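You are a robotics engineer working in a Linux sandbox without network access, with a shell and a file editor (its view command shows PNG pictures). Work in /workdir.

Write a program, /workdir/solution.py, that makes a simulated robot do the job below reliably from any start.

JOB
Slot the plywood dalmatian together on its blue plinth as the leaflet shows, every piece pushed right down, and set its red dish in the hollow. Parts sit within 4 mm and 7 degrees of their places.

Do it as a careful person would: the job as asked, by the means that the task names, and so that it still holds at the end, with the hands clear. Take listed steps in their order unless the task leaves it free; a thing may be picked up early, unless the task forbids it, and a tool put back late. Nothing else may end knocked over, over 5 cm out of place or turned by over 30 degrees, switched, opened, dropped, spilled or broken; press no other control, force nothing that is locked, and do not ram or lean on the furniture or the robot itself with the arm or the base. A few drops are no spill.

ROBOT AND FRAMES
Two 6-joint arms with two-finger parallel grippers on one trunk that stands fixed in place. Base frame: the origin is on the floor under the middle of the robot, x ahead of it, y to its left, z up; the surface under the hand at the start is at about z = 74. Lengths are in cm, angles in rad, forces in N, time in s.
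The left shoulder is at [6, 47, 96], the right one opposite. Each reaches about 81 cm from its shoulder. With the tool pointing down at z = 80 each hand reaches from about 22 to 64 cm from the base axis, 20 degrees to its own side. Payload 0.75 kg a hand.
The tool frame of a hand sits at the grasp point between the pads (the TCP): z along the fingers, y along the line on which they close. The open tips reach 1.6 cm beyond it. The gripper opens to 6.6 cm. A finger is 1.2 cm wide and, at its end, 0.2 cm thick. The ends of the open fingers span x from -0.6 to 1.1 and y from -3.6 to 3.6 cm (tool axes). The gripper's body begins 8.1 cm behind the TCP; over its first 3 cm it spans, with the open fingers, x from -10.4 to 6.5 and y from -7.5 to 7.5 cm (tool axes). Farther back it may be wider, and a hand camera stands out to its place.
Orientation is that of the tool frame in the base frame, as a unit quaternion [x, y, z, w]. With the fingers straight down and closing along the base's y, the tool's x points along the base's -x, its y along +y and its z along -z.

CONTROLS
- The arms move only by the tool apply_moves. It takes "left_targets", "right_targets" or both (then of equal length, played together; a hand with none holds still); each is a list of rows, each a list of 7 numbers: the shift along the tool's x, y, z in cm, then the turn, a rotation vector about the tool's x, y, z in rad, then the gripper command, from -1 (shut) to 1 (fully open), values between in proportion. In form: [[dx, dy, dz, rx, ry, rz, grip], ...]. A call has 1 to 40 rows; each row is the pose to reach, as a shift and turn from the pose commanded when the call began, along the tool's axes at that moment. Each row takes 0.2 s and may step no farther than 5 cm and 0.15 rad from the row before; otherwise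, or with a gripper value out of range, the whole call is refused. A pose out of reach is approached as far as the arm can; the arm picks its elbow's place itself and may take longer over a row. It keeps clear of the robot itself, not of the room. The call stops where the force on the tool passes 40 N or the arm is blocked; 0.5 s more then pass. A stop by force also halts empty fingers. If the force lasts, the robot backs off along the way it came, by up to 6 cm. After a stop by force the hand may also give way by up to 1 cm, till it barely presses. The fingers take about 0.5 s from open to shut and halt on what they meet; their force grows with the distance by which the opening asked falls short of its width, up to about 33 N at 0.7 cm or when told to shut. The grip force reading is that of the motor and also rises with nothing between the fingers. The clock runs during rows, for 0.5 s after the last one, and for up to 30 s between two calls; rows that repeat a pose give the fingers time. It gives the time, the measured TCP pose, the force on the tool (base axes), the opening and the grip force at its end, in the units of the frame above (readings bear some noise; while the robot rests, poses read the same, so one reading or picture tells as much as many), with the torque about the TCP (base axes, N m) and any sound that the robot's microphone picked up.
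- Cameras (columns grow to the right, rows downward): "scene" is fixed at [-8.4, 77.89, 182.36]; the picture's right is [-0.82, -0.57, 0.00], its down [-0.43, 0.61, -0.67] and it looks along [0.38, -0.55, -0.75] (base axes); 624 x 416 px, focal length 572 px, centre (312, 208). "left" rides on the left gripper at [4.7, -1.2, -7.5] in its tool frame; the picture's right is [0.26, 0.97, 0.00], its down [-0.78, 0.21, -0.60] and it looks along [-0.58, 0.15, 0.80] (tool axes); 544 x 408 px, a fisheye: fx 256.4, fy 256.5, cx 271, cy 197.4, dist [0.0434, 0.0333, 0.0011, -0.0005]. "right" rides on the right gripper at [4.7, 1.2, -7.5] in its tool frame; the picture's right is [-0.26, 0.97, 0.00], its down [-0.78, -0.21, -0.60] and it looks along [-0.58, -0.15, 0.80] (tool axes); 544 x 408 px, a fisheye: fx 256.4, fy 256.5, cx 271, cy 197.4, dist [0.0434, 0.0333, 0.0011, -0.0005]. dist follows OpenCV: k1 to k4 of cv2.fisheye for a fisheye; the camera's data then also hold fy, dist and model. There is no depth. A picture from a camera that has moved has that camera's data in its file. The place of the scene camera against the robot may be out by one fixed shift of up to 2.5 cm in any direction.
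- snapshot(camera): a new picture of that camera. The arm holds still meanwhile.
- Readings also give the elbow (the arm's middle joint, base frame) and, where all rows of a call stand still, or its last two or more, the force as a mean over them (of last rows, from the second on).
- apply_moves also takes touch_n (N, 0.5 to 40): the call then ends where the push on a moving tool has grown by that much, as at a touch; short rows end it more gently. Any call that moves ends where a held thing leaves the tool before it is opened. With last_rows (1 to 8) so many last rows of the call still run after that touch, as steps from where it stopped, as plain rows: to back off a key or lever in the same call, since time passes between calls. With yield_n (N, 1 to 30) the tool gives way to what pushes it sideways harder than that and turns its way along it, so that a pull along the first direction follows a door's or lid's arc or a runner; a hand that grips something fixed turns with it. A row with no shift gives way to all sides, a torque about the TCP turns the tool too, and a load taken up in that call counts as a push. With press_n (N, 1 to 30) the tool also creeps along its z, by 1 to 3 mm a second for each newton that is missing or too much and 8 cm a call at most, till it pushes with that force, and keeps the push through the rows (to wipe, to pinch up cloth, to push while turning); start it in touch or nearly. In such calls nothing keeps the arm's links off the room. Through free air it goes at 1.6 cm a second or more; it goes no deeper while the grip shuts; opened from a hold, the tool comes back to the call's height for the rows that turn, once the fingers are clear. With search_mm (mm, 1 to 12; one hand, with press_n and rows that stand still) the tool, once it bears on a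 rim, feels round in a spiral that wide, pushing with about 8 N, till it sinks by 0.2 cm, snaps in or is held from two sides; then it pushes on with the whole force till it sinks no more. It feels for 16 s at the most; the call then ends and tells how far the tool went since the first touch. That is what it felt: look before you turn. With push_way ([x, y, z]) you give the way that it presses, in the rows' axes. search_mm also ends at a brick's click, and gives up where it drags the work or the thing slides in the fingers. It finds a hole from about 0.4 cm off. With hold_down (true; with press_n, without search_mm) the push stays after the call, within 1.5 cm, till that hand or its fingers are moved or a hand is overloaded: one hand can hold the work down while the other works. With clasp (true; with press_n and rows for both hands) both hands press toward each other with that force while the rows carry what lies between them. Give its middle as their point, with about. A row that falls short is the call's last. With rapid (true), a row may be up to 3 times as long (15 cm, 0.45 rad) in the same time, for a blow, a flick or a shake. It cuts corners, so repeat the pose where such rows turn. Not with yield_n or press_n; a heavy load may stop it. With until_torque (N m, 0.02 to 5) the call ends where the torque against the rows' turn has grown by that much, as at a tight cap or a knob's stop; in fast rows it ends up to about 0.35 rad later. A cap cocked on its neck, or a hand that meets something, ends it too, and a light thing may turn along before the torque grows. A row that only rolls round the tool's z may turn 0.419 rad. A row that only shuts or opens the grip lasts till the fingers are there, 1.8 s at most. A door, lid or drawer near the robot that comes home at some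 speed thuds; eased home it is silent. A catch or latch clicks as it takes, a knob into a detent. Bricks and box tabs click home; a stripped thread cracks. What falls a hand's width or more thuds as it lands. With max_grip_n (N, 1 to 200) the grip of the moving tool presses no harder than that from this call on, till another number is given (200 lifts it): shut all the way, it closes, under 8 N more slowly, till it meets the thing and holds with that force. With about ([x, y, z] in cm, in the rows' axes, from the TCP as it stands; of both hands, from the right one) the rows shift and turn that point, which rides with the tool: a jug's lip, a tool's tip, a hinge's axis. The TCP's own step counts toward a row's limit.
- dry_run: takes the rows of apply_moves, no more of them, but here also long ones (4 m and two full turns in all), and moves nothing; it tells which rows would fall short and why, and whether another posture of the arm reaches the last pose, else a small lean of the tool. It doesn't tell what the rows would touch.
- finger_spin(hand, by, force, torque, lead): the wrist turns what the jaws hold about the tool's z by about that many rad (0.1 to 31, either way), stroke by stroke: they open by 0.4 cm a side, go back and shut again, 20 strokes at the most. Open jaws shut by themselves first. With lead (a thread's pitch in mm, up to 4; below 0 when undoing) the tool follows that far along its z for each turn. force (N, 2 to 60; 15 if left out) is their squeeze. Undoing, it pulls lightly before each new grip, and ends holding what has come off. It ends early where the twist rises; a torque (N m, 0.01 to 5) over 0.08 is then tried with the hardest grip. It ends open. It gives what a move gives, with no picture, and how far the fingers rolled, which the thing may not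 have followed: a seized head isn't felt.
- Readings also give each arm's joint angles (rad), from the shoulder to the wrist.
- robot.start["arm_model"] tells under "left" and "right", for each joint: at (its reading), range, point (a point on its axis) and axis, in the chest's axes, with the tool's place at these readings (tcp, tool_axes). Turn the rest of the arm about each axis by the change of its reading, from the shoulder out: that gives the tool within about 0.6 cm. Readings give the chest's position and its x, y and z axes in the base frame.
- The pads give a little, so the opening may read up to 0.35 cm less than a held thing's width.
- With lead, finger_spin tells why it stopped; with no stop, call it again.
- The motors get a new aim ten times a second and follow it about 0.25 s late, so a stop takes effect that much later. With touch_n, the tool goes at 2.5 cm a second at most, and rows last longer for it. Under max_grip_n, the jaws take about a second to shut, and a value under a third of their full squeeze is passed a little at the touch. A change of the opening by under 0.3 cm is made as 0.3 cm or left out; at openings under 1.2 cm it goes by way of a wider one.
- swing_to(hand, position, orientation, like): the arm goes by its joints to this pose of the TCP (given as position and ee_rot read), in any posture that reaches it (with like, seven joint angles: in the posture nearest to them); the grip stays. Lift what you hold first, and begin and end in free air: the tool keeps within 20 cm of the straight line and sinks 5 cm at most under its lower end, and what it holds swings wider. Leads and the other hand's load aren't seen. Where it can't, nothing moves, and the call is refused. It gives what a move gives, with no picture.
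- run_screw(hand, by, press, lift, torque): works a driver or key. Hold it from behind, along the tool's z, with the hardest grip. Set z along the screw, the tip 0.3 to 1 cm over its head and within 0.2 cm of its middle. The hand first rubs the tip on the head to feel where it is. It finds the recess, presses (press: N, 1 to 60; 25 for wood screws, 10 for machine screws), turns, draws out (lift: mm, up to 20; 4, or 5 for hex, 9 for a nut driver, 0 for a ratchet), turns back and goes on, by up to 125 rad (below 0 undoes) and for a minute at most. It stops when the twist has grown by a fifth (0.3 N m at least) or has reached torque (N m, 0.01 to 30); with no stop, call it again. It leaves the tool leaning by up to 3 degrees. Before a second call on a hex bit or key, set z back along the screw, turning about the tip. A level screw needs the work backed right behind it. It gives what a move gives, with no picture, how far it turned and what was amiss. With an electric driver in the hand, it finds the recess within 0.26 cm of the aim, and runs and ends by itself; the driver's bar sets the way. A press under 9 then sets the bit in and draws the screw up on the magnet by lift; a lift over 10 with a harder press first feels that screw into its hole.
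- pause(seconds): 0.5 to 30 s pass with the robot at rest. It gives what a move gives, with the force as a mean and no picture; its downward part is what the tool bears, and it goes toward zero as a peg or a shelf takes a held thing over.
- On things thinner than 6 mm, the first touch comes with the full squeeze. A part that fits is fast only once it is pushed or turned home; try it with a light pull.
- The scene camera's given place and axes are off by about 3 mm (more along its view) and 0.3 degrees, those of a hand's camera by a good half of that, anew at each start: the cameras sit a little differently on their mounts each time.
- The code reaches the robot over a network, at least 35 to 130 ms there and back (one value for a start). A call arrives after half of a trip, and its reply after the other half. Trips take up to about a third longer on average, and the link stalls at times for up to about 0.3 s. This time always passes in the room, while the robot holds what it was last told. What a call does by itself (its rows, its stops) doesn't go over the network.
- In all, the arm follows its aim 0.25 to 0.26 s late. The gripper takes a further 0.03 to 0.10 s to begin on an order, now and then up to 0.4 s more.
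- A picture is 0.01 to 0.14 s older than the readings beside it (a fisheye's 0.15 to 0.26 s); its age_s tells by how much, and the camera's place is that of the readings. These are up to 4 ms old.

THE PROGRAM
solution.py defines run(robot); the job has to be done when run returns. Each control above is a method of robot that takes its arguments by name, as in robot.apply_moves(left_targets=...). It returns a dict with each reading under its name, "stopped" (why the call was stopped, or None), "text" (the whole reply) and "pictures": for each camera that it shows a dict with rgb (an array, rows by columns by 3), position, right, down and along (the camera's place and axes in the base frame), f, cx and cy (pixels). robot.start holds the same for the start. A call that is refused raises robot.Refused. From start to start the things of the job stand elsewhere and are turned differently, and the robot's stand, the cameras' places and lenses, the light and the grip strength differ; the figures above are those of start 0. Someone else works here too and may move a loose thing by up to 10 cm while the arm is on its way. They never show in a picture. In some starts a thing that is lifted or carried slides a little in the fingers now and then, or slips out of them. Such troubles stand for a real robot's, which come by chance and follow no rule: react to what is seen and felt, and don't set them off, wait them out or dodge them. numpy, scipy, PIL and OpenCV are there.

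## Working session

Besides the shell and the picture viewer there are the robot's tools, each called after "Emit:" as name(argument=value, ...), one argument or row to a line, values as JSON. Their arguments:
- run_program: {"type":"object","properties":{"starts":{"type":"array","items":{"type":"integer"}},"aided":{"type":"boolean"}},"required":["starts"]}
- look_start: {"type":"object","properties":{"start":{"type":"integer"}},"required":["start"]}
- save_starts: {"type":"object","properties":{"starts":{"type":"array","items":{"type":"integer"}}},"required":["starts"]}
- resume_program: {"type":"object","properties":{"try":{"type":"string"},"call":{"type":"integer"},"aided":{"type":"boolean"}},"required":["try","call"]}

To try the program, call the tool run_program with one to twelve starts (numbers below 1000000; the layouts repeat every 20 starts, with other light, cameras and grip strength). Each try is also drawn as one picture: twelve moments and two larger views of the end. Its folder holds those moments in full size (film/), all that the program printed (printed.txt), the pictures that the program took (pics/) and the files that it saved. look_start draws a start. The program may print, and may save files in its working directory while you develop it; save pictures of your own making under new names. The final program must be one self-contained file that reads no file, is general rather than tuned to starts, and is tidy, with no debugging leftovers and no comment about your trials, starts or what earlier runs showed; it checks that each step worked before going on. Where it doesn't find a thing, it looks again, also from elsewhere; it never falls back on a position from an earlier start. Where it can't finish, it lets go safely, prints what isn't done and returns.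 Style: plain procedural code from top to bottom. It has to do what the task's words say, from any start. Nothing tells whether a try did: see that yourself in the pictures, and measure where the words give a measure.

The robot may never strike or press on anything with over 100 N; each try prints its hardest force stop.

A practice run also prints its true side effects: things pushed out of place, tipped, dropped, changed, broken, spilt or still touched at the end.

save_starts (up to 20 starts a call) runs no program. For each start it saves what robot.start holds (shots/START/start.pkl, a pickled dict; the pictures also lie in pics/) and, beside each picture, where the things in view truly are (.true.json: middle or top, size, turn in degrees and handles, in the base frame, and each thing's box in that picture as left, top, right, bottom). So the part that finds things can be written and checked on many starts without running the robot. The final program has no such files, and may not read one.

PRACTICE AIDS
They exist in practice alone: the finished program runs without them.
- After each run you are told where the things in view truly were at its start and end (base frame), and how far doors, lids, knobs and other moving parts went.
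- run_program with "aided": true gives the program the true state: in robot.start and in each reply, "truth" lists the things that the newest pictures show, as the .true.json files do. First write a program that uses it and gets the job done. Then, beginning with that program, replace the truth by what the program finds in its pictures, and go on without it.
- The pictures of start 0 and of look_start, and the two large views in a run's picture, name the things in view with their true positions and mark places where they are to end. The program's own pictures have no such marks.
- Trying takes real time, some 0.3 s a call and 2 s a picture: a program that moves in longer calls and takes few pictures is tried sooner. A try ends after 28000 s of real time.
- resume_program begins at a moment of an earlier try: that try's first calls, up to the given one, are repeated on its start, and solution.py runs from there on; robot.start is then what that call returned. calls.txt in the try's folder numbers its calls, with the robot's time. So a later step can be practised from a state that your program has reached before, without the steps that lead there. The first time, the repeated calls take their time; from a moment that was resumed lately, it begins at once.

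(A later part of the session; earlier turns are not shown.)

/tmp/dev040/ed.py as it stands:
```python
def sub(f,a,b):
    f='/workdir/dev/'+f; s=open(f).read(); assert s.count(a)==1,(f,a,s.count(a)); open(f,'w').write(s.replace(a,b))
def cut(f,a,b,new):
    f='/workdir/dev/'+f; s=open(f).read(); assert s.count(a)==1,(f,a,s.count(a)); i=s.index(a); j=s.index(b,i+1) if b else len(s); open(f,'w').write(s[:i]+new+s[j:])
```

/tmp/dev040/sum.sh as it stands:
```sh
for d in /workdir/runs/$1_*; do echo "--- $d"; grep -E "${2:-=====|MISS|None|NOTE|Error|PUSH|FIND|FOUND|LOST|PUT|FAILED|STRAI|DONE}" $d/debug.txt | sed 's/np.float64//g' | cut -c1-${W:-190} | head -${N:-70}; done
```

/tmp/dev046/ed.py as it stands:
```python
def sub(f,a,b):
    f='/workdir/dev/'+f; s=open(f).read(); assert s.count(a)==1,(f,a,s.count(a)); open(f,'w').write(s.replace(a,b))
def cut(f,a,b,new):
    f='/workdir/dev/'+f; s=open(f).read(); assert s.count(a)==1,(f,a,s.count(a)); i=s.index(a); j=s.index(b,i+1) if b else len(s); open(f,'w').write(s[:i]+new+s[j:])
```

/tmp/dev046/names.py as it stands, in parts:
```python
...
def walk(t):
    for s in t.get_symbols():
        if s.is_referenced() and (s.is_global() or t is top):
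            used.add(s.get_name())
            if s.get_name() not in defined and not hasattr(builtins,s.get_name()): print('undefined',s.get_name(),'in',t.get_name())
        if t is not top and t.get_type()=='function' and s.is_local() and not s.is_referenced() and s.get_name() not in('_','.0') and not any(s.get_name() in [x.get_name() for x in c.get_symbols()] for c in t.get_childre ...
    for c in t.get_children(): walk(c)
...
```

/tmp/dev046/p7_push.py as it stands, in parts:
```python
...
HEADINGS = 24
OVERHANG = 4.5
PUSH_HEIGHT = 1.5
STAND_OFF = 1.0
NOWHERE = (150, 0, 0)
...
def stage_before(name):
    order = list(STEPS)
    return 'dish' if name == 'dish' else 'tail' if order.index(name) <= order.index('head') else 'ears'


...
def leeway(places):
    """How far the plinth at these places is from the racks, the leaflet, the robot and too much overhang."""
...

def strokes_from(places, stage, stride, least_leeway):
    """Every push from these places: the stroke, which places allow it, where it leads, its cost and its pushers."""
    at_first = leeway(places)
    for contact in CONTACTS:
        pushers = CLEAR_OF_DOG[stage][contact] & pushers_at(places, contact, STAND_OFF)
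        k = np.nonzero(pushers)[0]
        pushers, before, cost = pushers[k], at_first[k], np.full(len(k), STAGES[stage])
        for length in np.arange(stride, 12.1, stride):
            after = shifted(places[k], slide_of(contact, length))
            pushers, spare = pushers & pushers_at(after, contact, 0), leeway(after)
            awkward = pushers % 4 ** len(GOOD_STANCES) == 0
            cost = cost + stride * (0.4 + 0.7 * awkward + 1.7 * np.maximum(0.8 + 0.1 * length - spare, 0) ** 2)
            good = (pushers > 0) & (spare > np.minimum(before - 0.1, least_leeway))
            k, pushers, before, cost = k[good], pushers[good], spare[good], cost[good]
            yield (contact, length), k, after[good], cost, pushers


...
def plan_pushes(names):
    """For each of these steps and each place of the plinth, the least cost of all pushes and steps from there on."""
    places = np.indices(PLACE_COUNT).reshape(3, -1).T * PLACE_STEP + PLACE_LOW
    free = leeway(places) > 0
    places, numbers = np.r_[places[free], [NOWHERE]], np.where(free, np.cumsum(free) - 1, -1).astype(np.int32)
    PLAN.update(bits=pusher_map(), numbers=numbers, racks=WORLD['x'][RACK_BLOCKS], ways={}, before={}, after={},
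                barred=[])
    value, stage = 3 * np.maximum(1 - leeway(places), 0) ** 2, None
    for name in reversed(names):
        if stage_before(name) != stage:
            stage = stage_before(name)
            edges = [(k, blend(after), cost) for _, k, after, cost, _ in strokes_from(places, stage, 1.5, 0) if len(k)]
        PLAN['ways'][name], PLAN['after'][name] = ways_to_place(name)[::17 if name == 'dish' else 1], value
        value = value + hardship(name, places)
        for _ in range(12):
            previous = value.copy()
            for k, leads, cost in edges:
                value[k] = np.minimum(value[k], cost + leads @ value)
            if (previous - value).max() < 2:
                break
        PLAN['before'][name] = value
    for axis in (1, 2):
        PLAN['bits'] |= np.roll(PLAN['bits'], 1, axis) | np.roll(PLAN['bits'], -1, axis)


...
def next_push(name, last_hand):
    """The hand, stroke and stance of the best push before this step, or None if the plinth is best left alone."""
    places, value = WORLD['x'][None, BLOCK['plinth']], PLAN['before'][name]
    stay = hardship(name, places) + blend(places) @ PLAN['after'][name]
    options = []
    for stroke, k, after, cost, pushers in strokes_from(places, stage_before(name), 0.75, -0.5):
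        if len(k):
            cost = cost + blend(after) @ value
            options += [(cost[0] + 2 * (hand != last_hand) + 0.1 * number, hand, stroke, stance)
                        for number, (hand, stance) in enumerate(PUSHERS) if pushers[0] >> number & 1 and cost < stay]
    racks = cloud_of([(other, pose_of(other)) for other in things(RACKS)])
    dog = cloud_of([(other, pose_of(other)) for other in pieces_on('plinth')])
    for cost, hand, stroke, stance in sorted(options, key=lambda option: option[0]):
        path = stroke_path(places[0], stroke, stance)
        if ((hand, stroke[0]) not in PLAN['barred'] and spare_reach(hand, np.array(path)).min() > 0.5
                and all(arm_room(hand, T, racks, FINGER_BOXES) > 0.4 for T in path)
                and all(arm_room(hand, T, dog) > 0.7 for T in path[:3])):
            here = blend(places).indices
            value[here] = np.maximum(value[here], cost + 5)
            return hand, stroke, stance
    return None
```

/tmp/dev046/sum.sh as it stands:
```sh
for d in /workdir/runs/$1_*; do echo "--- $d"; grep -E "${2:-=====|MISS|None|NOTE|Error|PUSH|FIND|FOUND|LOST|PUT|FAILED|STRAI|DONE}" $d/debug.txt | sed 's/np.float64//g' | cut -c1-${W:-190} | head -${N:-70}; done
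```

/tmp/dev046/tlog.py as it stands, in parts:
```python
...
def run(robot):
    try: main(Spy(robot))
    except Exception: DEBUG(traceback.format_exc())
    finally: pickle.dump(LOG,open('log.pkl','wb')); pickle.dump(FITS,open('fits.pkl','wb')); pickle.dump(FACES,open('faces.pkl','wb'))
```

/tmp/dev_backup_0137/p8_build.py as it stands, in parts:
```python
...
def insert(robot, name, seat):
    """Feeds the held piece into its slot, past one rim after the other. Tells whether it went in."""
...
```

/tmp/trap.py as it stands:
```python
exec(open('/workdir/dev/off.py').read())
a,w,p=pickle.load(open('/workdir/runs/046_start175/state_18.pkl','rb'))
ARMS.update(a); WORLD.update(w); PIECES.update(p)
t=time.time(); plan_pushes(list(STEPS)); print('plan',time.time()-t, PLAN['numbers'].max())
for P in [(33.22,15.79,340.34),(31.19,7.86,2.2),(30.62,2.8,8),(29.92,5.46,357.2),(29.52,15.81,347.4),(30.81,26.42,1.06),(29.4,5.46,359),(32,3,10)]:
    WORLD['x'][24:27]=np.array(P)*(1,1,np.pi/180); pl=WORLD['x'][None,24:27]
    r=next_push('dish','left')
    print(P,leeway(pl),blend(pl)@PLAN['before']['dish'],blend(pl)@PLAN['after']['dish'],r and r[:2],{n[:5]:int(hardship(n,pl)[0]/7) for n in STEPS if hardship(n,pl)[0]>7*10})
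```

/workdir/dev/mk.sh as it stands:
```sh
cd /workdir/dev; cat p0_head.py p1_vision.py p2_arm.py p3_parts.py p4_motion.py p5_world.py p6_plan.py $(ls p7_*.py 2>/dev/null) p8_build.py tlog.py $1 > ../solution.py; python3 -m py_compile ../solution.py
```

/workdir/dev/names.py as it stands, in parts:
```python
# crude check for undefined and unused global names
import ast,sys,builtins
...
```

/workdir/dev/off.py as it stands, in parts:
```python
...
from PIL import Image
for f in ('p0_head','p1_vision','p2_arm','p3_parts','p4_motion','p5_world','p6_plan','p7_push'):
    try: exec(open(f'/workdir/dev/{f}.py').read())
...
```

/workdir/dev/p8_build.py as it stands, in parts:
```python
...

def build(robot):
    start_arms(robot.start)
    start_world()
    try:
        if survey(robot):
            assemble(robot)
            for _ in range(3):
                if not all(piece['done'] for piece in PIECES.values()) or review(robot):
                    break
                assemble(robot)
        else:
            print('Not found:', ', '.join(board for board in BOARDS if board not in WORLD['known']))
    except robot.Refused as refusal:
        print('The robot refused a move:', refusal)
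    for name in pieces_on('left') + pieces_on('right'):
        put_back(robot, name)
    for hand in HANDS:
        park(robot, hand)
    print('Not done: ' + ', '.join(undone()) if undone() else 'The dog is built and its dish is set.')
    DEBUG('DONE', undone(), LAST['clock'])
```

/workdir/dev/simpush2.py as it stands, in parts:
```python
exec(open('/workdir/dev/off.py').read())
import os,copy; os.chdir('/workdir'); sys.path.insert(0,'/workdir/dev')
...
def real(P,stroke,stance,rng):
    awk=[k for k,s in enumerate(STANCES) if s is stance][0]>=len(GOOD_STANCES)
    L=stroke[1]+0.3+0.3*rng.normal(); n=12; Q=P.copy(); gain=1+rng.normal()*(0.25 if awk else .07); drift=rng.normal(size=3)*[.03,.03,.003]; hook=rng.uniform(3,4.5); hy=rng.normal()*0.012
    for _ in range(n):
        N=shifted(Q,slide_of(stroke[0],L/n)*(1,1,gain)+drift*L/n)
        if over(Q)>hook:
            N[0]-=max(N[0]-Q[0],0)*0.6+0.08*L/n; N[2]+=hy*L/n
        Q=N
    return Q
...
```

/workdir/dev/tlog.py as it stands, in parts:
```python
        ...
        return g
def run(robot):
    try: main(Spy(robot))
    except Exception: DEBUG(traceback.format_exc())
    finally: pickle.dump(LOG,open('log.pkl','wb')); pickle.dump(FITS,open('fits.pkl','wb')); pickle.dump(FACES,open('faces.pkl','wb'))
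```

```bash
cd /workdir/dev; cat > /tmp/e1.py <<'EOF'
import sys
sys.path.insert(0,'/workdir/dev')
from ed import *
sub('p7_push.py', "OVERHANG = 4.5\n", "OVERHANG = 4.5\nLEAST_LEEWAY = -2.0\n")
sub('p7_push.py', '''def strokes_from(places, stage, stride, least_leeway):
    """Every push from these places: the stroke, which places allow it, where it leads, its cost and its pushers."""
''', '''def strokes_from(places, stage, stride):
    """Every push from these places: the stroke, which places allow it, where it leads, its cost and its pushers.

    A push that leaves the plinth with no leeway is a last resort.
    """
''')
sub('p7_push.py', '''            cost = cost + stride * (0.4 + 0.7 * awkward + 1.7 * np.maximum(0.8 + 0.1 * length - spare, 0) ** 2)
            good = (pushers > 0) & (spare > np.minimum(before - 0.1, least_leeway))
''', '''            cost = cost + stride * (0.4 + 0.7 * awkward + 1.7 * np.maximum(0.8 + 0.1 * length - spare, 0) ** 2)
            cost = cost + 250 * np.maximum(np.minimum(before, -0.1) - spare, 0)
            good = (pushers > 0) & (spare > np.minimum(before - 0.1, LEAST_LEEWAY))
''')
sub('p7_push.py', "    free = leeway(places) > 0\n", "    free = leeway(places) > LEAST_LEEWAY\n")
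sub('p7_push.py', "strokes_from(places, stage, 1.5, 0)", "strokes_from(places, stage, 1.5)")
sub('p7_push.py', "strokes_from(places, stage_before(name), 0.75, -0.5)", "strokes_from(places, stage_before(name), 0.75)")
EOF
cp p7_push.py /tmp/p7_old.py; python3 /tmp/e1.py; cd ..; python3 /tmp/trap.py; sed -i 's/drift=rng.normal(size=3)\*\[.03,.03,.003\]; hook=rng.uniform(3,4.5)/drift=rng.normal(size=3)*[.055,.055,.004]; hook=rng.uniform(2.3,4.2)/' dev/simpush2.py
export OMP_NUM_THREADS=1; N=16 python3 dev/simpush2.py 15 4 11 19 12 0 17 > /tmp/o1.txt 2>&1 & N=16 PATCH="exec(open('/tmp/p7_old.py').read())" python3 dev/simpush2.py 15 4 11 19 12 0 17 > /tmp/o2.txt 2>&1; wait; cat /tmp/o1.txt /tmp/o2.txt
```

```text
plan 20.593791961669922 19117
(33.22, 15.79, 340.34) [1.41] [115.73] [136.77] ('left', ((-7, 6.5, 90), np.float64(9.0))) {'dish': 352, 'backb': 496, 'tail': 504, 'head': 521}
(31.19, 7.86, 2.2) [0.45] [106.56] [104.58] ('left', ((-4.5, 6.5, 90), np.float64(5.25))) {'tail': 349}
(30.62, 2.8, 8) [-0.64] [150.82] [75.] None {}
(29.92, 5.46, 357.2) [-0.88] [267.96] [123.46] ('left', ((-2, -6.5, -90), np.float64(5.25))) {'dish': 408}
(29.52, 15.81, 347.4) [-2.04] [234.93] [274.18] ('right', ((-4.5, -6.5, -90), np.float64(0.75))) {'dish': 464, 'backb': 456, 'tail': 478, 'head': 501}
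(30.81, 26.42, 1.06) [0.19] [209.5] [13385.93] ('left', ((-4.5, 6.5, 90), np.float64(2.25))) {'dish': 511, 'backb': 614, 'tail': 683, 'head': 597}
(29.4, 5.46, 359) [-1.21] [368.12] [121.23] ('left', ((-2, -6.5, -90), np.float64(4.5))) {'dish': 430}
(32, 3, 10) [0.6] [80.83] [75.24] None {}
15 21+45s front 18.7 pushes 4.5 6 late 0.0 over 2.6 3.7 FAILS 0 []
4 25+46s front 23.7 pushes 4.0 5 late 0.0 over 4.3 5.4 FAILS 0 []
11 23+41s front 23.7 pushes 3.3 5 late 0.0 over 4.9 5.5 FAILS 0 []
19 24+47s front 28.7 pushes 4.4 8 late 1.0 over 4.9 6.2 FAILS 0 []
12 22+70s front 33.7 pushes 11.2 16 late 5.7 over 5.3 7.8 FAILS 0 []
0 23+46s front 23.7 pushes 3.6 5 late 0.0 over 4.4 5.3 FAILS 0 []
17 24+49s front 28.7 pushes 5.8 7 late 0.0 over 4.8 5.5 FAILS 0 []
[ 0.   36.88  6.69]
15 13+43s front 18.7 pushes 4.9 7 late 0.0 over 2.4 3.2 FAILS 0 []
4 17+49s front 23.7 pushes 6.1 19 late 0.0 over 4.6 6.9 FAILS 2 [('tail', [32.1, 9.9, 2.5]), ('tail', [32.7, 7.2, -1.1])]
11 16+48s front 23.7 pushes 6.4 21 late 0.0 over 4.4 6.7 FAILS 0 []
19 16+46s front 28.7 pushes 4.8 6 late 0.6 over 4.4 5.7 FAILS 0 []
12 16+64s front 33.7 pushes 11.7 20 late 5.9 over 5.1 7.1 FAILS 0 []
0 16+43s front 23.7 pushes 4.0 5 late 0.1 over 4.4 10.3 FAILS 0 []
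17 17+51s front 28.7 pushes 6.6 13 late 0.0 over 4.6 5.1 FAILS 0 []
[ 2.   44.44  6.56]
```

```bash
cd /workdir; sed -n 35,44p runs/046_start175/debug.txt | cut -c1-130; grep -l "passed its limit" runs/0[34]*/debug.txt | tr '\n' ' '; sed -i 's/^OVERHANG = 4.5/OVERHANG = 4.2/' dev/p7_push.py; export OMP_NUM_THREADS=1; (N=10 python3 dev/simpush2.py 15 4 5 11 19 1 2 3 6 7 > /tmp/o1.txt 2>&1 &) ; (N=10 python3 dev/simpush2.py 17 12 0 16 13 8 9 10 14 18 > /tmp/o2.txt 2>&1 &) ; N=14 W=150 sh dev/sum.sh 046 "FACE|MISS|NOT HOME|BESIDE|CANNOT|AMISS|ADRIFT|TIGHT|FELT|STRAIGHTEN|PUT BACK|LOST|FAILED|FIND|dog None|NO GRASP|Error"; python3 /tmp/fin.py 046
```

```text
PUSH 62 left ((13.3, -6.5, -90), np.float64(6.0)) [0] [ 30.64  15.09 301.09] [-1.32  5.8  25.59] [-1.49  6.01 25.54] [2.27]
   shove [ 0.13 -0.18  0.12] [ 0.43 -0.72] [-1.5, 1.4, 1.9]
   shove [-0.6  -0.29 -0.35] [-1.24 -1.75] [7.1, 1.9, -3.2]
   shove [-0.56 -0.38 -0.04] [-2.77 -3.18] [5.4, 5.3, 10.4]
   shove [ 0.2   0.21 -0.18] [-2.23 -2.33] [5.2, 2.6, -3.5]
   shove [ 0.07  0.1  -0.18] [-2.03 -1.94] [5.0, 1.0, -2.3]
   shove [ 0.06 -0.04 -0.26] [-1.87 -2.09] [3.7, 1.0, -2.1]
   shove [-0.53 -0.44 -0.04] [-3.34 -3.92] [4.8, 8.5, 13.9]
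NOTE 74 stopped in row 4 (left hand): the force on the tool passed its limit at 40 N (the readings are from after the stop); the c
PUSH 77 left ((-10, 6.5, 90), np.float64(4.5)) [3] [ 34.9   19.49 326.6 ] [ 0.64 -4.44 16.54] [ 0.55 -3.59 14.02] [1.57]
runs/037_start131/debug.txt runs/046_start175/debug.txt --- /workdir/runs/046_start145
MISS 1.07
--- /workdir/runs/046_start160
FELT 0.41 [ 0.11 -0.1  -0.15]
MISS 1.95
FACE bone #495 [44/58] [ 0.34  0.31 -0.15 -0.01  0.01 -0.33] [-0.05 -0.17  0.   -0.02  0.01 -0.64] 0.20
  AMISS dish #517 0.23 44.36
MISS 1.40
--- /workdir/runs/046_start163
FIND plinth [32.63  0.13 34.82]
STRAIGHTEN head [ 0.19  0.13 -0.07 -0.57 -0.1   0.37] 0.60 False [1.21 5.39 0.  ]
--- /workdir/runs/046_start166
FIND plinth [ 35.2   -5.36 181.65]
STRAIGHTEN head [ 0.12  0.09  0.06  0.15  1.01 -1.02] 0.62 False [3.19 6.09 0.  ]
--- /workdir/runs/046_start170
MISS 1.57
FACE large rib b #282 [115/121] [ 0.05  0.05 -0.08 -0.05 -0.04  0.95] [-0.18 -0.18  0.02 -0.03  0.02 -1.5 ] 0.23
STRAIGHTEN head [ 0.2   0.    0.07  0.88  0.74 -0.79] 0.73 False [1.36 5.4  0.  ]
STRAIGHTEN head [ 0.07  0.05  0.15  1.41 -0.05 -0.77] 0.76 False [1.36 5.4  0.  ]
FACE ears #590 [78/89] [-0.3  -0.17 -0.22 -0.14  0.15  1.63] [-0.11 -0.15 -0.   -0.03  0.05 -1.06] 0.19
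--- /workdir/runs/046_start171
MISS 1.26
MISS 1.11
MISS 1.16
FACE small rib b #392 [81/86] [ 0.13  0.04 -0.11  0.17 -0.01 -0.37] [-0.04 -0.26  0.03  0.01  0.04 -0.5 ] 0.27
MISS 1.66
  AMISS dish #602 0.67 [-0.09  0.06  0.   -0.45  5.62 -0.01]
  AMISS dish #618 0.63 [-0.08  0.03  0.   -0.34  5.37 -0.01]
STRAIGHTEN dish [-0.08  0.03  0.   -0.34  5.37 -0.01] 0.77 True False
FAILED dish plinth True
STRAIGHTEN dish [-0.08  0.07  0.   -0.08  5.23 -0.  ] 0.75 True False
FAILED dish plinth True
--- /workdir/runs/046_start172
MISS 1.56
FACE collar #451 [95/101] [-0.03 -0.39 -0.67  0.28 -0.15  3.62] [-0.01 -0.28 -0.01  0.03 -0.   -0.18] 0.29
  ADRIFT? #559 [(25, (0.68)), (25, (0.68)), (-15, (0.68))] [array([ 0., -0.,  0.]), array([-0., -0.,  0.])]
FACE ears #659 [65/75] [ 0.12  0.18 -0.06  0.17  0.   -4.62] [ 0.02 -0.23 -0.02  0.13  0.03  0.16] 0.24
--- /workdir/runs/046_start173
FACE hind legs #159 [169/178] [ 0.07  0.09  0.18  0.26 -0.12  0.05] [-0.09 -0.44  0.01  0.1  -0.02 -0.67] 0.44
FACE large rib a #226 [118/122] [ 0.   -0.25 -0.17 -0.12 -0.11  7.25] [-0.   -0.36 -0.03  0.04  0.    0.09] 0.36
FACE large rib c #293 [113/120] [ 0.1  -0.23  0.15 -0.05 -0.1   4.29] [-0.03 -0.32 -0.02  0.1  -0.14 -0.24] 0.33
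MISS 4.79
MISS 2.81
FACE rump #431 [85/92] [ 0.02  0.21  0.29 -0.13  0.03  3.86] [ 0.08 -0.43  0.01  0.04 -0.21  0.87] 0.42
STRAIGHTEN head [ 0.21  0.    0.08  0.68 -1.3  -1.48] 0.69 False [1.21 5.39 0.  ]
MISS 1.03
--- /workdir/runs/046_start174
FELT 0.78 [-0.58  0.12 -0.16]
MISS 1.56
MISS 1.31
MISS 1.28
FACE bone #503 [55/67] [ 0.08  0.3   0.22 -0.08  0.01 -0.77] [-0.04 -0.19 -0.    0.01  0.02 -0.29] 0.20
  AMISS head #556 0.93 [ 0.02  0.   -0.16 -4.51  0.01 -1.09]
STRAIGHTEN head [ 0.02  0.   -0.16 -4.51  0.01 -1.09] 1.37 False [3.19 6.09 0.  ]
--- /workdir/runs/046_start175
FIND plinth [ 29.47  15.76 347.64]
FIND plinth [ 31.68  21.38 330.16]
FIND plinth [ 29.94   5.8  359.23]
FAILED dish right rack False
--- /workdir/runs/046_start176
FIND plinth [42.55 -0.88 96.74]
MISS 1.92
MISS 1.30
MISS 0.83
STRAIGHTEN head [ 0.11  0.11 -0.15  0.07 -0.31 -0.5 ] 0.65 False [3.04 6.1  0.  ]
--- /workdir/runs/046_start177
FACE hind legs #220 [164/180] [-0.01  0.37 -0.03  0.53 -0.13  0.39] [-0.21 -0.34 -0.03  0.13  0.17 -1.22] 0.36
MISS 2.04
MISS 1.99
MISS 1.95
MISS 1.78
FACE small rib b #438 [70/70] [ 0.05  0.    0.05  0.03  0.07 -0.37] [-0.09 -0.21  0.    0.04 -0.06 -0.9 ] 0.24
  AMISS head #638 0.87 [ 0.15  0.01  0.03  1.55  1.56 -0.13]
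046_start145  back -0.36 -0.05 86.0 t0 | bone -13.01 +0.01 93.5 t0 | coll -8.77 +0.05 89.1 t1 | ears -9.21 +0.04 94.2 t0 | head -10.69 -0.02 92.5 t0 | tail 9.48 -0.17 89.1 t0
046_start160  back -0.40 -0.02 86.0 t0 | bone -13.01 -0.08 93.5 t0 | coll -8.81 -0.06 89.1 t0 | ears -9.21 +0.02 94.2 t0 | head -10.71 -0.06 92.5 t0 | tail 9.41 +0.09 89.1 t0
046_start163  back -0.44 +0.06 86.0 t0 | bone -12.95 -0.07 93.5 t0 | coll -8.79 +0.02 89.1 t2 | ears -9.21 -0.06 94.2 t0 | head -10.65 -0.05 92.5 t0 | tail 9.51 -0.02 89.1 t0
046_start166  back -0.40 +0.01 86.0 t0 | bone -12.91 -0.15 93.5 t0 | coll -8.71 +0.00 89.2 t1 | ears -9.11 -0.08 94.2 t0 | head -10.61 -0.03 92.5 t0 | tail 9.50 -0.03 89.1 t0
046_start170  back -0.40 +0.05 86.0 t0 | bone -13.00 -0.02 93.5 t0 | coll -8.77 -0.03 89.1 t1 | ears -9.27 +0.03 94.2 t0 | head -10.78 +0.01 92.5 t0 | tail 9.48 +0.05 89.1 t0
046_start171  back -0.30 +0.01 85.9 t0 | bone -12.80 -0.08 93.5 t1 | coll -8.60 -0.05 89.1 t1 | ears -9.00 -0.14 94.2 t1 | head -10.50 -0.12 92.5 t1 | tail 9.60 +0.03 88.9 t0
046_start172  back -0.40 -0.06 86.0 t0 | bone -12.91 -0.10 93.5 t0 | coll -8.78 -0.02 89.1 t1 | ears -9.18 -0.08 94.2 t0 | head -10.59 -0.07 92.5 t0 | tail 9.40 -0.09 89.1 t0
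046_start173  back -0.40 +0.02 86.0 t0 | bone -12.92 -0.02 93.5 t0 | coll -8.81 -0.04 89.2 t2 | ears -9.11 -0.02 94.2 t0 | head -10.62 -0.04 92.5 t0 | tail 9.52 +0.10 89.1 t0
046_start174  back -0.44 -0.09 86.0 t0 | bone -13.01 -0.24 93.5 t1 | coll -8.83 -0.12 89.2 t3 | ears -9.20 -0.33 94.2 t1 | head -10.73 -0.23 92.5 t1 | tail 9.48 -0.16 89.1 t0
046_start175  back 17.84 -19.29 78.4 t0 | bone 2.07 -15.67 76.7 t0 | coll 11.91 -28.90 77.7 t1 | ears 1.16 +48.23 77.3 t0 | head 9.45 -14.44 78.5 t0 | tail 10.90 -22.71 78.5 t0
046_start176  back -0.35 +0.10 86.0 t0 | bone -12.94 -0.09 93.5 t1 | coll -8.79 +0.03 89.2 t3 | ears -9.15 -0.18 94.2 t1 | head -10.63 -0.11 92.5 t1 | tail 9.52 -0.02 89.1 t0
046_start177  back -0.44 +0.05 86.0 t0 | bone -12.93 -0.13 93.5 t0 | coll -8.83 -0.02 89.1 t1 | ears -9.11 -0.12 94.2 t0 | head -10.72 -0.07 92.5 t0 | tail 9.49 -0.06 89.1 t0
```

```bash
cd /workdir; for s in 163 166 176; do grep -A2 "^FIND" runs/046_start$s/debug.txt | cut -c1-170; done; sleep 420; cat /tmp/o1.txt /tmp/o2.txt
```

```text
FIND plinth [32.63  0.13 34.82]
FOUND #56 [33.25 -0.18 33.6 ]
PUSH 56 left ((15, 5.2, 0), np.float64(9.0)) [27] [40.63  4.19 18.92] [-8.88 -1.24 15.9 ] [-8.4  -1.74 14.67] [1.66]
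FIND plinth [ 35.2   -5.36 181.65]
FOUND #131 [ 36.19  -5.48 181.89]
PUSH 131 right ((-15, 2.6, 180), np.float64(2.25)) [27] [ 37.44  -5.26 183.74] [ 2.25 -0.04 -2.09] [ 1.27  0.14 -1.85] [1.48]
FIND plinth [42.55 -0.88 96.74]
FOUND #132 [42.91 -0.72 99.39]
PUSH 132 right ((-13.3, -6.5, -90), np.float64(9.0)) [27] [ 45.29  -0.26 108.73] [  2.9    8.34 -38.39] [ 0.33  2.4  -9.34] [2.44]
15 18+26s front 18.7 pushes 4.6 6 late 0.0 over 2.7 3.7 FAILS 0 []
4 25+28s front 23.7 pushes 4.6 5 late 0.0 over 4.2 5.1 FAILS 0 []
5 25+30s front 23.7 pushes 2.0 2 late 1.0 over 3.5 3.7 FAILS 0 []
11 23+26s front 23.7 pushes 3.5 4 late 0.0 over 4.4 5.5 FAILS 0 []
19 26+30s front 28.7 pushes 4.9 6 late 0.9 over 4.6 5.0 FAILS 0 []
1 21+27s front 18.7 pushes 4.4 6 late 0.0 over 2.8 4.2 FAILS 0 []
2 22+34s front 28.7 pushes 5.3 7 late 1.0 over 4.6 6.1 FAILS 0 []
3 19+30s front 18.7 pushes 5.7 7 late 0.0 over 1.2 2.4 FAILS 0 []
17 24+36s front 28.7 pushes 6.8 10 late 0.0 over 5.1 7.2 FAILS 0 []
12 24+49s front 33.7 pushes 11.2 14 late 5.7 over 5.1 6.2 FAILS 0 []
0 26+31s front 23.7 pushes 4.3 8 late 0.1 over 4.4 7.5 FAILS 0 []
16 25+37s front 28.7 pushes 7.0 9 late 0.3 over 4.5 5.4 FAILS 0 []
13 22+28s front 18.7 pushes 4.5 8 late 0.0 over 2.1 5.0 FAILS 0 []
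8 21+25s front 18.7 pushes 2.6 4 late 0.0 over 2.5 4.2 FAILS 0 []
9 24+24s front 18.7 pushes 3.2 4 late 0.0 over 0.9 2.0 FAILS 0 []
```

```bash
cd /workdir; cat dev/p1_vision.py; sleep 100; tail -n 3 /tmp/o1.txt /tmp/o2.txt
```

```text
# ---------------------------------------------------------------- geometry

def turn(axis, degrees):
    return Rot.from_euler(axis, degrees, degrees=True).as_matrix()


def pose(position=(0, 0, 0), rotation=np.eye(3)):
    T = np.eye(4)
    T[:3, :3], T[:3, 3] = rotation, position
    return T


def inv(T):
    return pose(-T[:3, :3].T @ T[:3, 3], T[:3, :3].T)


def apply(T, points):
    return np.asarray(points, float) @ T[:3, :3].T + T[:3, 3]


def nudge(d):
    """The pose of a shift d[:3] and a rotation vector d[3:]."""
    return pose(d[:3], Rot.from_rotvec(d[3:]).as_matrix())


def gap(A, B):
    """Shift and rotation vector from pose A to pose B, in A's axes."""
    D = inv(A) @ B
    return np.r_[D[:3, 3], Rot.from_matrix(D[:3, :3]).as_rotvec()]


def unit(v):
    return v / np.maximum(np.linalg.norm(v, axis=-1, keepdims=True), 1e-9)


def spread(cm, degrees):
    return np.r_[np.ones(3) * cm, np.radians(np.ones(3) * degrees)]


# ---------------------------------------------------------------- shapes

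COLOURS = {
    'unknown': (90, 90, 90), 'mat': (66, 107, 93), 'blue': (100, 158, 225), 'blue side': (42, 82, 122),
    'blue slot': (42, 72, 110), 'hollow': (78, 125, 185), 'wood': (208, 165, 117), 'wood side': (112, 80, 45),
    'white': (128, 124, 120), 'cut': (95, 64, 46), 'spot': (31, 29, 28), 'red': (148, 34, 28), 'stud': (130, 104, 42),
    'black': (35, 29, 25), 'tan': (114, 88, 53), 'dish rim': (235, 70, 63), 'dish': (135, 25, 24)}
LABEL = {name: k for k, name in enumerate(COLOURS)}
TONE_AXES = np.array([(1, 1, 1), (1, 0, -1), (1, -2, 1)]).T / np.sqrt([3, 2, 6]) * (0.75, 1.5, 1.5)
SHARPNESS = (0.68, 0.35, 0.39)


def tone(rgb):
    """Brightness and two hues on a log scale. Brightness, which shadows change, counts less."""
    return (np.log(rgb + 25.0) @ TONE_AXES).astype(np.float32)


LOG_COLOURS = tone(np.array(list(COLOURS.values())))


def circle(u, v, radius, n=20):
    a = np.arange(n) * 2 * np.pi / n
    return np.c_[u + radius * np.cos(a), v + radius * np.sin(a)]


def rectangle(u, v, width, height):
    return np.array([(-1, -1), (1, -1), (1, 1), (-1, 1)]) * (width / 2, height / 2) + (u, v)


def along_outline(outline, step):
    """Points spaced along a closed outline, with its direction at each."""
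    points, ways = [], []
    for a, b in zip(outline, np.roll(outline, -1, 0)):
        n = max(1, round(np.linalg.norm(b - a) / step))
        points += [a + (b - a) * (k + 0.5) / n for k in range(n)]
        ways += [unit(b - a)] * n
    return np.array(points), np.array(ways)


def make_shape(outline, thick, face, side, marks=(), step=0.15, faces=2):
    """A slab: an outline in (u, v), thick along w, with coloured marks. A symmetric one looks alike from behind."""
    outline = np.array(outline, float)
    low, high = outline.min(0), outline.max(0)
    flip = -1 if np.allclose(np.sort(outline[:, 0]), np.sort(-outline[:, 0])) else 1
    cell = 0.02
    chart = np.zeros(np.ceil((high - low)[::-1] / cell).astype(int) + 2, np.uint8)
    points, ways = [], []
    for line, label, pitch in [(outline, face, step)] + [(m, name, min(step, 0.2)) for m, name in marks]:
        inside = chart > 0
        cv2.fillPoly(chart, [np.round((line - low) / cell * 8).astype(np.int32)], LABEL[label], shift=3)
        if line is not outline:
            chart[~inside] = 0
        p, t = along_outline(line, pitch)
        for w, sense in [(thick / 2, 1), (-thick / 2, flip)][:faces]:
            points.append(np.c_[p * (sense, 1), np.full(len(p), w)])
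            ways.append(np.c_[t * (sense, 1), np.zeros(len(p))])
    return {'outline': outline, 'low': np.r_[low, -thick / 2], 'high': np.r_[high, thick / 2], 'cell': cell,
            'chart': chart, 'flip': flip, 'side': LABEL[side], 'points': np.concatenate(points),
            'ways': np.concatenate(ways)}


def cast(origin, rays, bodies):
    """Distance, colour label and body number of what each ray meets first."""
    far = np.minimum((TABLE_Z - origin[2]) / np.minimum(rays[:, 2], -1e-6), 500)
    x = origin[0] + far * rays[:, 0]
    label = LABEL['mat'] * ((far < 500) & (x > WORLD['front'] + 0.7) & (x < WORLD['back']))
    owner = np.full(len(rays), -1)
    slabs = [(number, slab, T @ pose((0, 0, w))) for number, (shape, T) in enumerate(bodies)
             for slab, w in [(shape, 0)] + shape.get('feet', [])]
    for number, shape, T in slabs:
        o, d = apply(inv(T), origin), rays @ T[:3, :3]
        d = np.where(np.abs(d) < 1e-9, 1e-9, d)
        a, b = (shape['low'] - o) / d, (shape['high'] - o) / d
        first, last = np.minimum(a, b), np.maximum(a, b)
        k = np.nonzero((first.max(1) < last.min(1)) & (last.min(1) > 0) & (first.max(1) < far))[0]
        if not len(k):
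            continue
        d, t0, t1 = d[k], first[k, 2], last[k, 2]
        on_face = (o[:2] + t0[:, None] * d[:, :2]) * (shape['flip'] if o[2] < 0 else 1, 1)
        cell = np.round((on_face - shape['low'][:2]) / shape['cell'])
        within = (cell >= 0).all(1) & (cell < shape['chart'].shape[::-1]).all(1) & (t0 > 0)
        cell = np.where(within[:, None], cell, 0).astype(int)
        met = np.where(within, shape['chart'][cell[:, 1], cell[:, 0]], 0)
        t = np.where(met > 0, t0, np.inf)
        m = np.nonzero(met == 0)[0]
        if len(m):
            start = shape['outline'] - o[:2]
            edge = np.roll(start, -1, 0) - start
            cross = d[m, :1] * edge[:, 1] - d[m, 1:2] * edge[:, 0] + 1e-12
            s = (start[:, 0] * edge[:, 1] - start[:, 1] * edge[:, 0]) / cross
            f = (start[:, 0] * d[m, 1:2] - start[:, 1] * d[m, :1]) / cross
            good = (f >= 0) & (f <= 1) & (s > np.maximum(t0[m, None], 0)) & (s < t1[m, None])
            t[m], met[m] = np.where(good, s, np.inf).min(1), shape['side']
        nearer = t < far[k]
        k = k[nearer]
        far[k], label[k], owner[k] = t[nearer], met[nearer], number
    return far, label, owner


# ---------------------------------------------------------------- cameras

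def fisheye(lens, angle):
    """How far from the picture's centre, in focal lengths, a ray at this angle lands."""
    return angle * np.polyval(np.r_[lens['dist'][::-1], 1], np.minimum(angle * angle, 2.5))


def to_pixels(lens, X):
    """Pixels of points given in the camera's axes."""
    r = np.maximum(np.hypot(X[..., 0], X[..., 1]), 1e-9)
    t = np.arctan2(r, X[..., 2])
    scale = fisheye(lens, t) / r
    return np.stack([lens['cx'] + lens['f'] * scale * X[..., 0], lens['cy'] + lens['fy'] * scale * X[..., 1]], -1)


def to_rays(lens, pixels):
    """Unit rays in the camera's axes through these pixels."""
    q = (pixels - (lens['cx'], lens['cy'])) / (lens['f'], lens['fy'])
    r = np.maximum(np.linalg.norm(q, axis=-1), 1e-9)
    angles = np.linspace(0, 1.5, 600)
    t = np.interp(r, fisheye(lens, angles), angles)
    return np.concatenate([q * (np.sin(t) / r)[..., None], np.cos(t)[..., None]], -1)


def camera_pose(picture):
    axes = np.array([picture['right'], picture['down'], picture['along']], float).T
    return pose(picture['position'], Rot.from_matrix(axes).as_matrix())


FINGER_HULLS = [
    np.array([(0.85, 0, 1.7), (0.85, 0.2, 1.7), (0.05, 0, 1.7), (0.05, 0.2, 1.7), (2.1, 0.2, -3.5), (2.1, 2.0, -3.5),
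              (-2.7, 0.4, -5.5), (-2.7, 2.5, -5.5)]),
    np.array([(x, y, z) for x, z in [(2.6, -5.7), (2.75, -4.7), (2.2, -3.75), (1.2, -3.4), (-2.7, -5.5), (-2.7, -8)]
              for y in (0.2, 2.7)] + [(1.6, 0.2, -8), (1.6, 3.6, -8)])]


def free_pixels(picture, mount, opening):
    """Where the picture shows the room: not its rim, nor the hand's own fingers."""
    v, u = np.indices(picture['rgb'].shape[:2])
    free = (np.hypot(u - picture['cx'], v - picture['cy']) < 288) & (v > 3) & (v < 376) & (u > 3) & (u < u.max() - 3)
    fingers = np.zeros(free.shape, np.uint8)
    for side in (-1, 1):
        for hull in FINGER_HULLS:
            P = apply(inv(mount), hull * (1, side, 1) + (0, side * opening / 2, 0))
            P = ((P[:, None] + P[None]) / 2).reshape(-1, 3)
            cv2.fillConvexPoly(fingers, cv2.convexHull(to_pixels(picture, P).astype(np.int32)), 1)
    return free & (cv2.dilate(fingers, np.ones((11, 11), np.uint8)) == 0)


# ---------------------------------------------------------------- fitting shapes to a picture

def read_at(image, pixels):
    p = pixels.astype(np.float32)
    return cv2.remap(image, p[..., 0], p[..., 1], cv2.INTER_LINEAR, borderMode=cv2.BORDER_REPLICATE)


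def edge_points(shape, T, eye):
    """A body's edge points, in its own axes and in the room, and their directions. Some depend on the eye's place."""
    u, v = (shape['outline'] - apply(inv(T), eye)[:2]).T
    facing = u * np.roll(v, -1) > v * np.roll(u, -1)
    across = [(*corner, w * shape['high'][2]) for corner in shape['outline'][facing != np.roll(facing, 1)]
              for w in (-0.6, -0.2, 0.2, 0.6)]
    points = np.r_[shape['points'], np.reshape(across, (-1, 3))]
    return points, apply(T, points), np.r_[shape['ways'], np.tile((0, 0, 1), (len(across), 1))] @ T[:3, :3].T


def seen_edges(view, camera, bodies, wanted):
    """The edge points of the wanted bodies that the camera should see, with the step in colour across each."""
    lens, back = view['picture'], inv(camera)
    parts = [edge_points(*bodies[k], camera[:3, 3]) for k in wanted]
    local, world, way = (np.concatenate(column) for column in zip(*parts))
    owner = np.repeat(wanted, [len(part[0]) for part in parts])
    pixel = to_pixels(lens, apply(back, world))
    tangent = (to_pixels(lens, apply(back, world + 0.01 * way)) - pixel) * 100
    at = np.clip(np.round(pixel).astype(int), 0, np.array(view['free'].shape[::-1]) - 1)
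    k = np.nonzero(view['free'][at[:, 1], at[:, 0]])[0]
    sight = world[k] - camera[:3, 3]
    k = k[cast(camera[:3, 3], unit(sight), bodies)[0] > np.linalg.norm(sight, axis=1) - 0.06]
    heading = (np.arctan2(tangent[k, 1], tangent[k, 0]) // 0.8).astype(int) + 4
    k = k[np.unique(((at[k, 0] // 2) * 1000 + at[k, 1] // 2) * 10 + heading, return_index=True)[1]]
    normal = unit(tangent[k])[:, ::-1] * (1, -1)
    across = pixel[k, None] + normal[:, None] * np.array([-1.3, 1.3, -2.8, 2.8])[:, None]
    rays = to_rays(lens, across.reshape(-1, 2)) @ camera[:3, :3].T
    label = cast(camera[:3, 3], rays, bodies)[1].reshape(-1, 4)
    sides = LOG_COLOURS[label[:, :2]]
    step = (sides[:, 1] - sides[:, 0]) * SHARPNESS
    size = np.linalg.norm(step, axis=1)
    scatter = np.square([0.33, 0.085, 0.05]) + (step * (0.25, 0.45, 0.45)) ** 2
    scatter += (np.abs(sides).max(1) * (0, 0.13, 0.13)) ** 2
    worth = np.minimum(size / 0.36, 1) ** 2 * 0.4 ** (label[:, :2] != label[:, 2:]).sum(1)
    edges = {'local': local[k], 'owner': owner[k], 'normal': normal, 'step': step, 'scatter': scatter, 'worth': worth}
    return {key: values[(size > 0.14) & (label > 0).all(1)] for key, values in edges.items()}


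def edge_motion(view, camera, bodies, edges, loose):
    """Pixels of the edge points, and how they move as the camera and each loose body are nudged."""
    X = np.zeros((len(edges['owner']), 3))
    J = np.zeros((len(X), 3, 6 + 6 * len(loose)))
    for k in np.unique(edges['owner']):
        m = edges['owner'] == k
        X[m] = apply(inv(camera) @ bodies[k][1], edges['local'][m])
    for column, (frame, members) in enumerate([(view['pivot'], None)] + loose):
        m = np.ones(len(X), bool) if members is None else np.isin(edges['owner'], members)
        F = frame if members is None else inv(camera) @ frame
        block = np.zeros((m.sum(), 3, 6))
        block[:, :, :3] = F[:3, :3]
        block[:, :, 3:] = np.cross(F[:3, :3].T[None], (X[m] - F[:3, 3])[:, None]).transpose(0, 2, 1)
        J[m, :, 6 * column:6 * column + 6] = -block if members is None else block
    pixel = to_pixels(view['picture'], X)
    D = np.stack([(to_pixels(view['picture'], X + 1e-3 * e) - pixel) * 1e3 for e in np.eye(3)], -1)
    return pixel, D @ J


def muted(step):
    """A step in colour with its brightness capped, as a face in the light may be far brighter than usual."""
    return np.concatenate([0.8 * np.tanh(step[..., :1] / 0.8), step[..., 1:]], -1)


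def match_edges(view, pixel, edges, reach):
    """How far along its normal each edge point finds its edge in the picture, and how clear that edge is."""
    s = np.arange(-np.ceil(reach) - 2, np.ceil(reach) + 2.1, 0.5)
    normal = edges['normal']
    line = pixel[:, None] + normal[:, None] * s[:, None]
    side = normal[:, None, ::-1] * (0.8, -0.8)
    profile = (read_at(view['log'], line + side) + read_at(view['log'], line - side)) / 2
    change = profile[:, 4:] - profile[:, :-4]
    s = s[2:-2]
    glare = (change - edges['step'][:, None])[..., :1] * (0, 0.2, 0.07)
    unlike = ((muted(change) - muted(edges['step'][:, None])) ** 2 / (edges['scatter'][:, None] + glare ** 2)).sum(2)
    size = np.linalg.norm(change, axis=2)
    clear = np.clip(size / 0.12 - 0.4, 0, 1) * np.minimum(3 * np.exp(-unlike / 2), 1)
    clear *= read_at(view['free'].astype(np.float32), line[:, 2:-2]) > 0.5
    peak = (size[:, 1:-1] >= size[:, :-2]) & (size[:, 1:-1] > size[:, 2:])
    score = peak * (clear * np.tanh(size / 0.3) * np.exp(-0.5 * (s / (0.8 * reach)) ** 2))[:, 1:-1]
    k, n = score.argmax(1) + 1, np.arange(len(pixel))
    a, b, c = size[n, k - 1], size[n, k], size[n, k + 1]
    shift = s[k] + 0.25 * np.clip((a - c) / np.minimum(a - 2 * b + c, -1e-6), -1, 1)
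    shift += BLOOM * change[n, k, 0] * np.abs(change[n, k, 0])
    return shift, clear[n, k] * (score.max(1) > 0)


def coarse_search(view, pixel, motion, edges, sigma):
    """The nudge within about sigma that lays the edge points best on edges of the picture."""
    rng = np.random.default_rng(0)
    k = rng.permutation(len(pixel))[:350]
    pixel, motion = pixel[k], motion[k]
    template = (edges['normal'][k, :, None] * unit(edges['step'][k])[:, None]).reshape(-1, 6).astype(np.float32)
    size = np.linalg.norm(edges['step'][k], axis=1)
    mean, root = np.zeros(len(sigma)), np.diag(sigma)
    rows, columns = view['free'].shape
    for _ in range(9):
        wobble = np.sqrt(np.mean(np.sum((motion @ root) ** 2, axis=(1, 2))))
        if wobble < 1.2:
            break
        blur = float(np.clip(wobble / 5, 1.0, 5.0))
        soft = cv2.GaussianBlur(view['log'], (0, 0), blur)
        slope = np.concatenate([np.gradient(soft, axis=1), np.gradient(soft, axis=0)], 2) * (2.5 * blur + 1)
        slope *= view['free'][..., None]
        tries = mean + rng.standard_normal((1200, len(sigma))) @ root.T
        at = np.round(pixel + np.einsum('nij,kj->kni', motion, tries)).astype(int)
        found = slope[np.clip(at[..., 1], 0, rows - 1), np.clip(at[..., 0], 0, columns - 1)]
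        score = np.tanh(np.einsum('knc,nc->kn', found, template) / (1.1 * size)).mean(1)
        score -= 0.002 * ((tries / sigma) ** 2).sum(1)
        best = tries[np.argsort(-score)[:30]]
        mean = best[:10].mean(0)
        root = np.linalg.cholesky(0.8 * np.cov(best.T) + 0.15 * root @ root.T)
    return mean


def fit(view, camera, camera_sigma, bodies, wanted, loose=(), search=True):
    """Moves the camera and the loose groups of bodies until the wanted bodies' edges lie on the picture's.

    bodies: (shape, pose) pairs. loose: (frame, body numbers, sigma) for each group that may be off as one.
    Gives the camera, the bodies, each body's count of edge points and of those found, and the remaining doubt.
    """
    sigma = np.concatenate([camera_sigma] + [group[2] for group in loose]) + 1e-6
    x = np.zeros(len(sigma))

    def placed():
        moved, frames = list(bodies), []
        for n, (frame, members, _) in reversed(list(enumerate(loose))):
            shift = frame @ nudge(x[6 * n + 6:6 * n + 12]) @ inv(frame)
            frames = [(shift @ f if set(m) <= set(members) else f, m) for f, m in frames]
            frames.insert(0, (shift @ frame, members))
            for k in members:
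                moved[k] = (moved[k][0], shift @ moved[k][1])
        return camera @ view['pivot'] @ nudge(x[:6]) @ inv(view['pivot']), moved, frames

    result = {'camera': camera, 'bodies': list(bodies), 'doubt': np.diag(sigma ** 2), 'hits': np.zeros(len(bodies)),
              'count': np.zeros(len(bodies))}
    for stage, reach in enumerate([0] * search + [6, 4, 3, 2.5, 2, 2, 1.5, 1.5]):
        now, moved, frames = placed()
        if stage in (0, 1, 3, 6):
            edges = seen_edges(view, now, moved, wanted)
        if len(edges['owner']) < 12:
            return result
        pixel, motion = edge_motion(view, now, moved, edges, frames)
        if reach == 0:
            x += coarse_search(view, pixel, motion, edges, sigma)
            continue
        shift, clear = match_edges(view, pixel, edges, reach)
        A = np.einsum('ni,nij->nj', edges['normal'], motion)
        step = np.zeros(len(x))
        for _ in range(4):
            weight = clear / (1 + ((shift - A @ step) / (0.25 * reach)) ** 2) ** 2 / EDGE_NOISE ** 2
            H = A.T @ (A * weight[:, None]) + np.diag(sigma ** -2)
            step = np.linalg.solve(H, A.T @ (weight * shift) - x / sigma ** 2)
        x += step
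    now, moved, _ = placed()
    hit = (clear > 0.3) & (np.abs(shift - A @ step) < 1.1)
    count = np.bincount(edges['owner'], edges['worth'], len(bodies))
    result.update(pixel=pixel, hit=hit)  # DEBUG
    return dict(result, camera=now, bodies=moved, count=count, doubt=np.linalg.inv(H),
                hits=np.bincount(edges['owner'], hit * edges['worth'], len(bodies)))


def make_view(picture, mount, opening):
    smooth = cv2.GaussianBlur(picture['rgb'].astype(np.float32), (0, 0), 0.5)
    return {'picture': picture, 'log': tone(smooth), 'free': free_pixels(picture, mount, opening), 'pivot': inv(mount)}
==> /tmp/o1.txt <==
6 23+25s front 23.7 pushes 2.6 3 late 0.0 over 4.4 5.0 FAILS 0 []
7 22+22s front 23.7 pushes 3.0 3 late 0.0 over 3.4 4.2 FAILS 0 []
[ 0.  40.6  2.9]

==> /tmp/o2.txt <==
14 20+19s front 23.7 pushes 2.7 5 late 0.0 over 4.2 4.6 FAILS 0 []
18 16+20s front 19.2 pushes 3.7 5 late 0.0 over 2.1 4.2 FAILS 0 []
[ 0.  51.   6.1]
```

```bash
cd /workdir/dev; cat > mkfinal.py <<'EOF'
import re,ast,sys,builtins
parts=['p0_head','p1_vision','p2_arm','p3_parts','p4_motion','p5_world','p6_plan','p7_push','p8_build']
text=''.join(open(f'/workdir/dev/{p}.py').read() for p in parts)
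text=''.join(l for l in text.splitlines(True) if 'DEBUG' not in l).replace('def build(robot):','def run(robot):')
text=re.sub(r'\n{4,}','\n\n\n',text).rstrip()+'\n'
tree=ast.parse(text)
defined={n.name for n in tree.body if isinstance(n,ast.FunctionDef)}|{t.id for n in tree.body if isinstance(n,ast.Assign) for x in n.targets for t in ast.walk(x) if isinstance(t,ast.Name)}
used={n.id for n in ast.walk(tree) if isinstance(n,ast.Name) and isinstance(n.ctx,ast.Load)}
stored={n.id for n in ast.walk(tree) if isinstance(n,ast.Name) and isinstance(n.ctx,ast.Store)}|{n.arg for n in ast.walk(tree) if isinstance(n,ast.arg)}|{n.name for n in ast.walk(tree) if isinstance(n,(ast.FunctionDef,ast.ExceptHandler))}
print('unused globals',defined-used-{'run'}); print('undefined',used-stored-set(dir(builtins))-{'np','cv2','ndimage','sparse','Rot'})
for f in ast.walk(tree):
    if isinstance(f,ast.FunctionDef):
        s={n.id for n in ast.walk(f) if isinstance(n,ast.Name) and isinstance(n.ctx,ast.Store)}|{a.arg for a in f.args.args}
        u={n.id for n in ast.walk(f) if isinstance(n,ast.Name) and isinstance(n.ctx,ast.Load)}
        if s-u-{'_'}: print('unused in',f.name,s-u-{'_'})
        if s&defined: print('shadows in',f.name,s&defined)
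for i,l in enumerate(text.split('\n'),1):
    if len(l)>120: print('long',i,len(l),l.strip()[:70])
open(sys.argv[1] if len(sys.argv)>1 else '/tmp/final.py','w').write(text); print(text.count('\n'),'lines')
EOF
python3 mkfinal.py
```

```text
unused globals set()
undefined set()
shadows in seen_edges {'sight'}
shadows in learn_trail {'travel'}
shadows in shifted {'slide'}
long 530 126 marks=spots('1.01,1.64,.42,.5,20 -.88,3.34,.21,.25,120 2.92,3.63,.42,.
long 1306 121 for cost, way in sorted(((strain(name, way, plinth), way) for way in w
2264 lines
```

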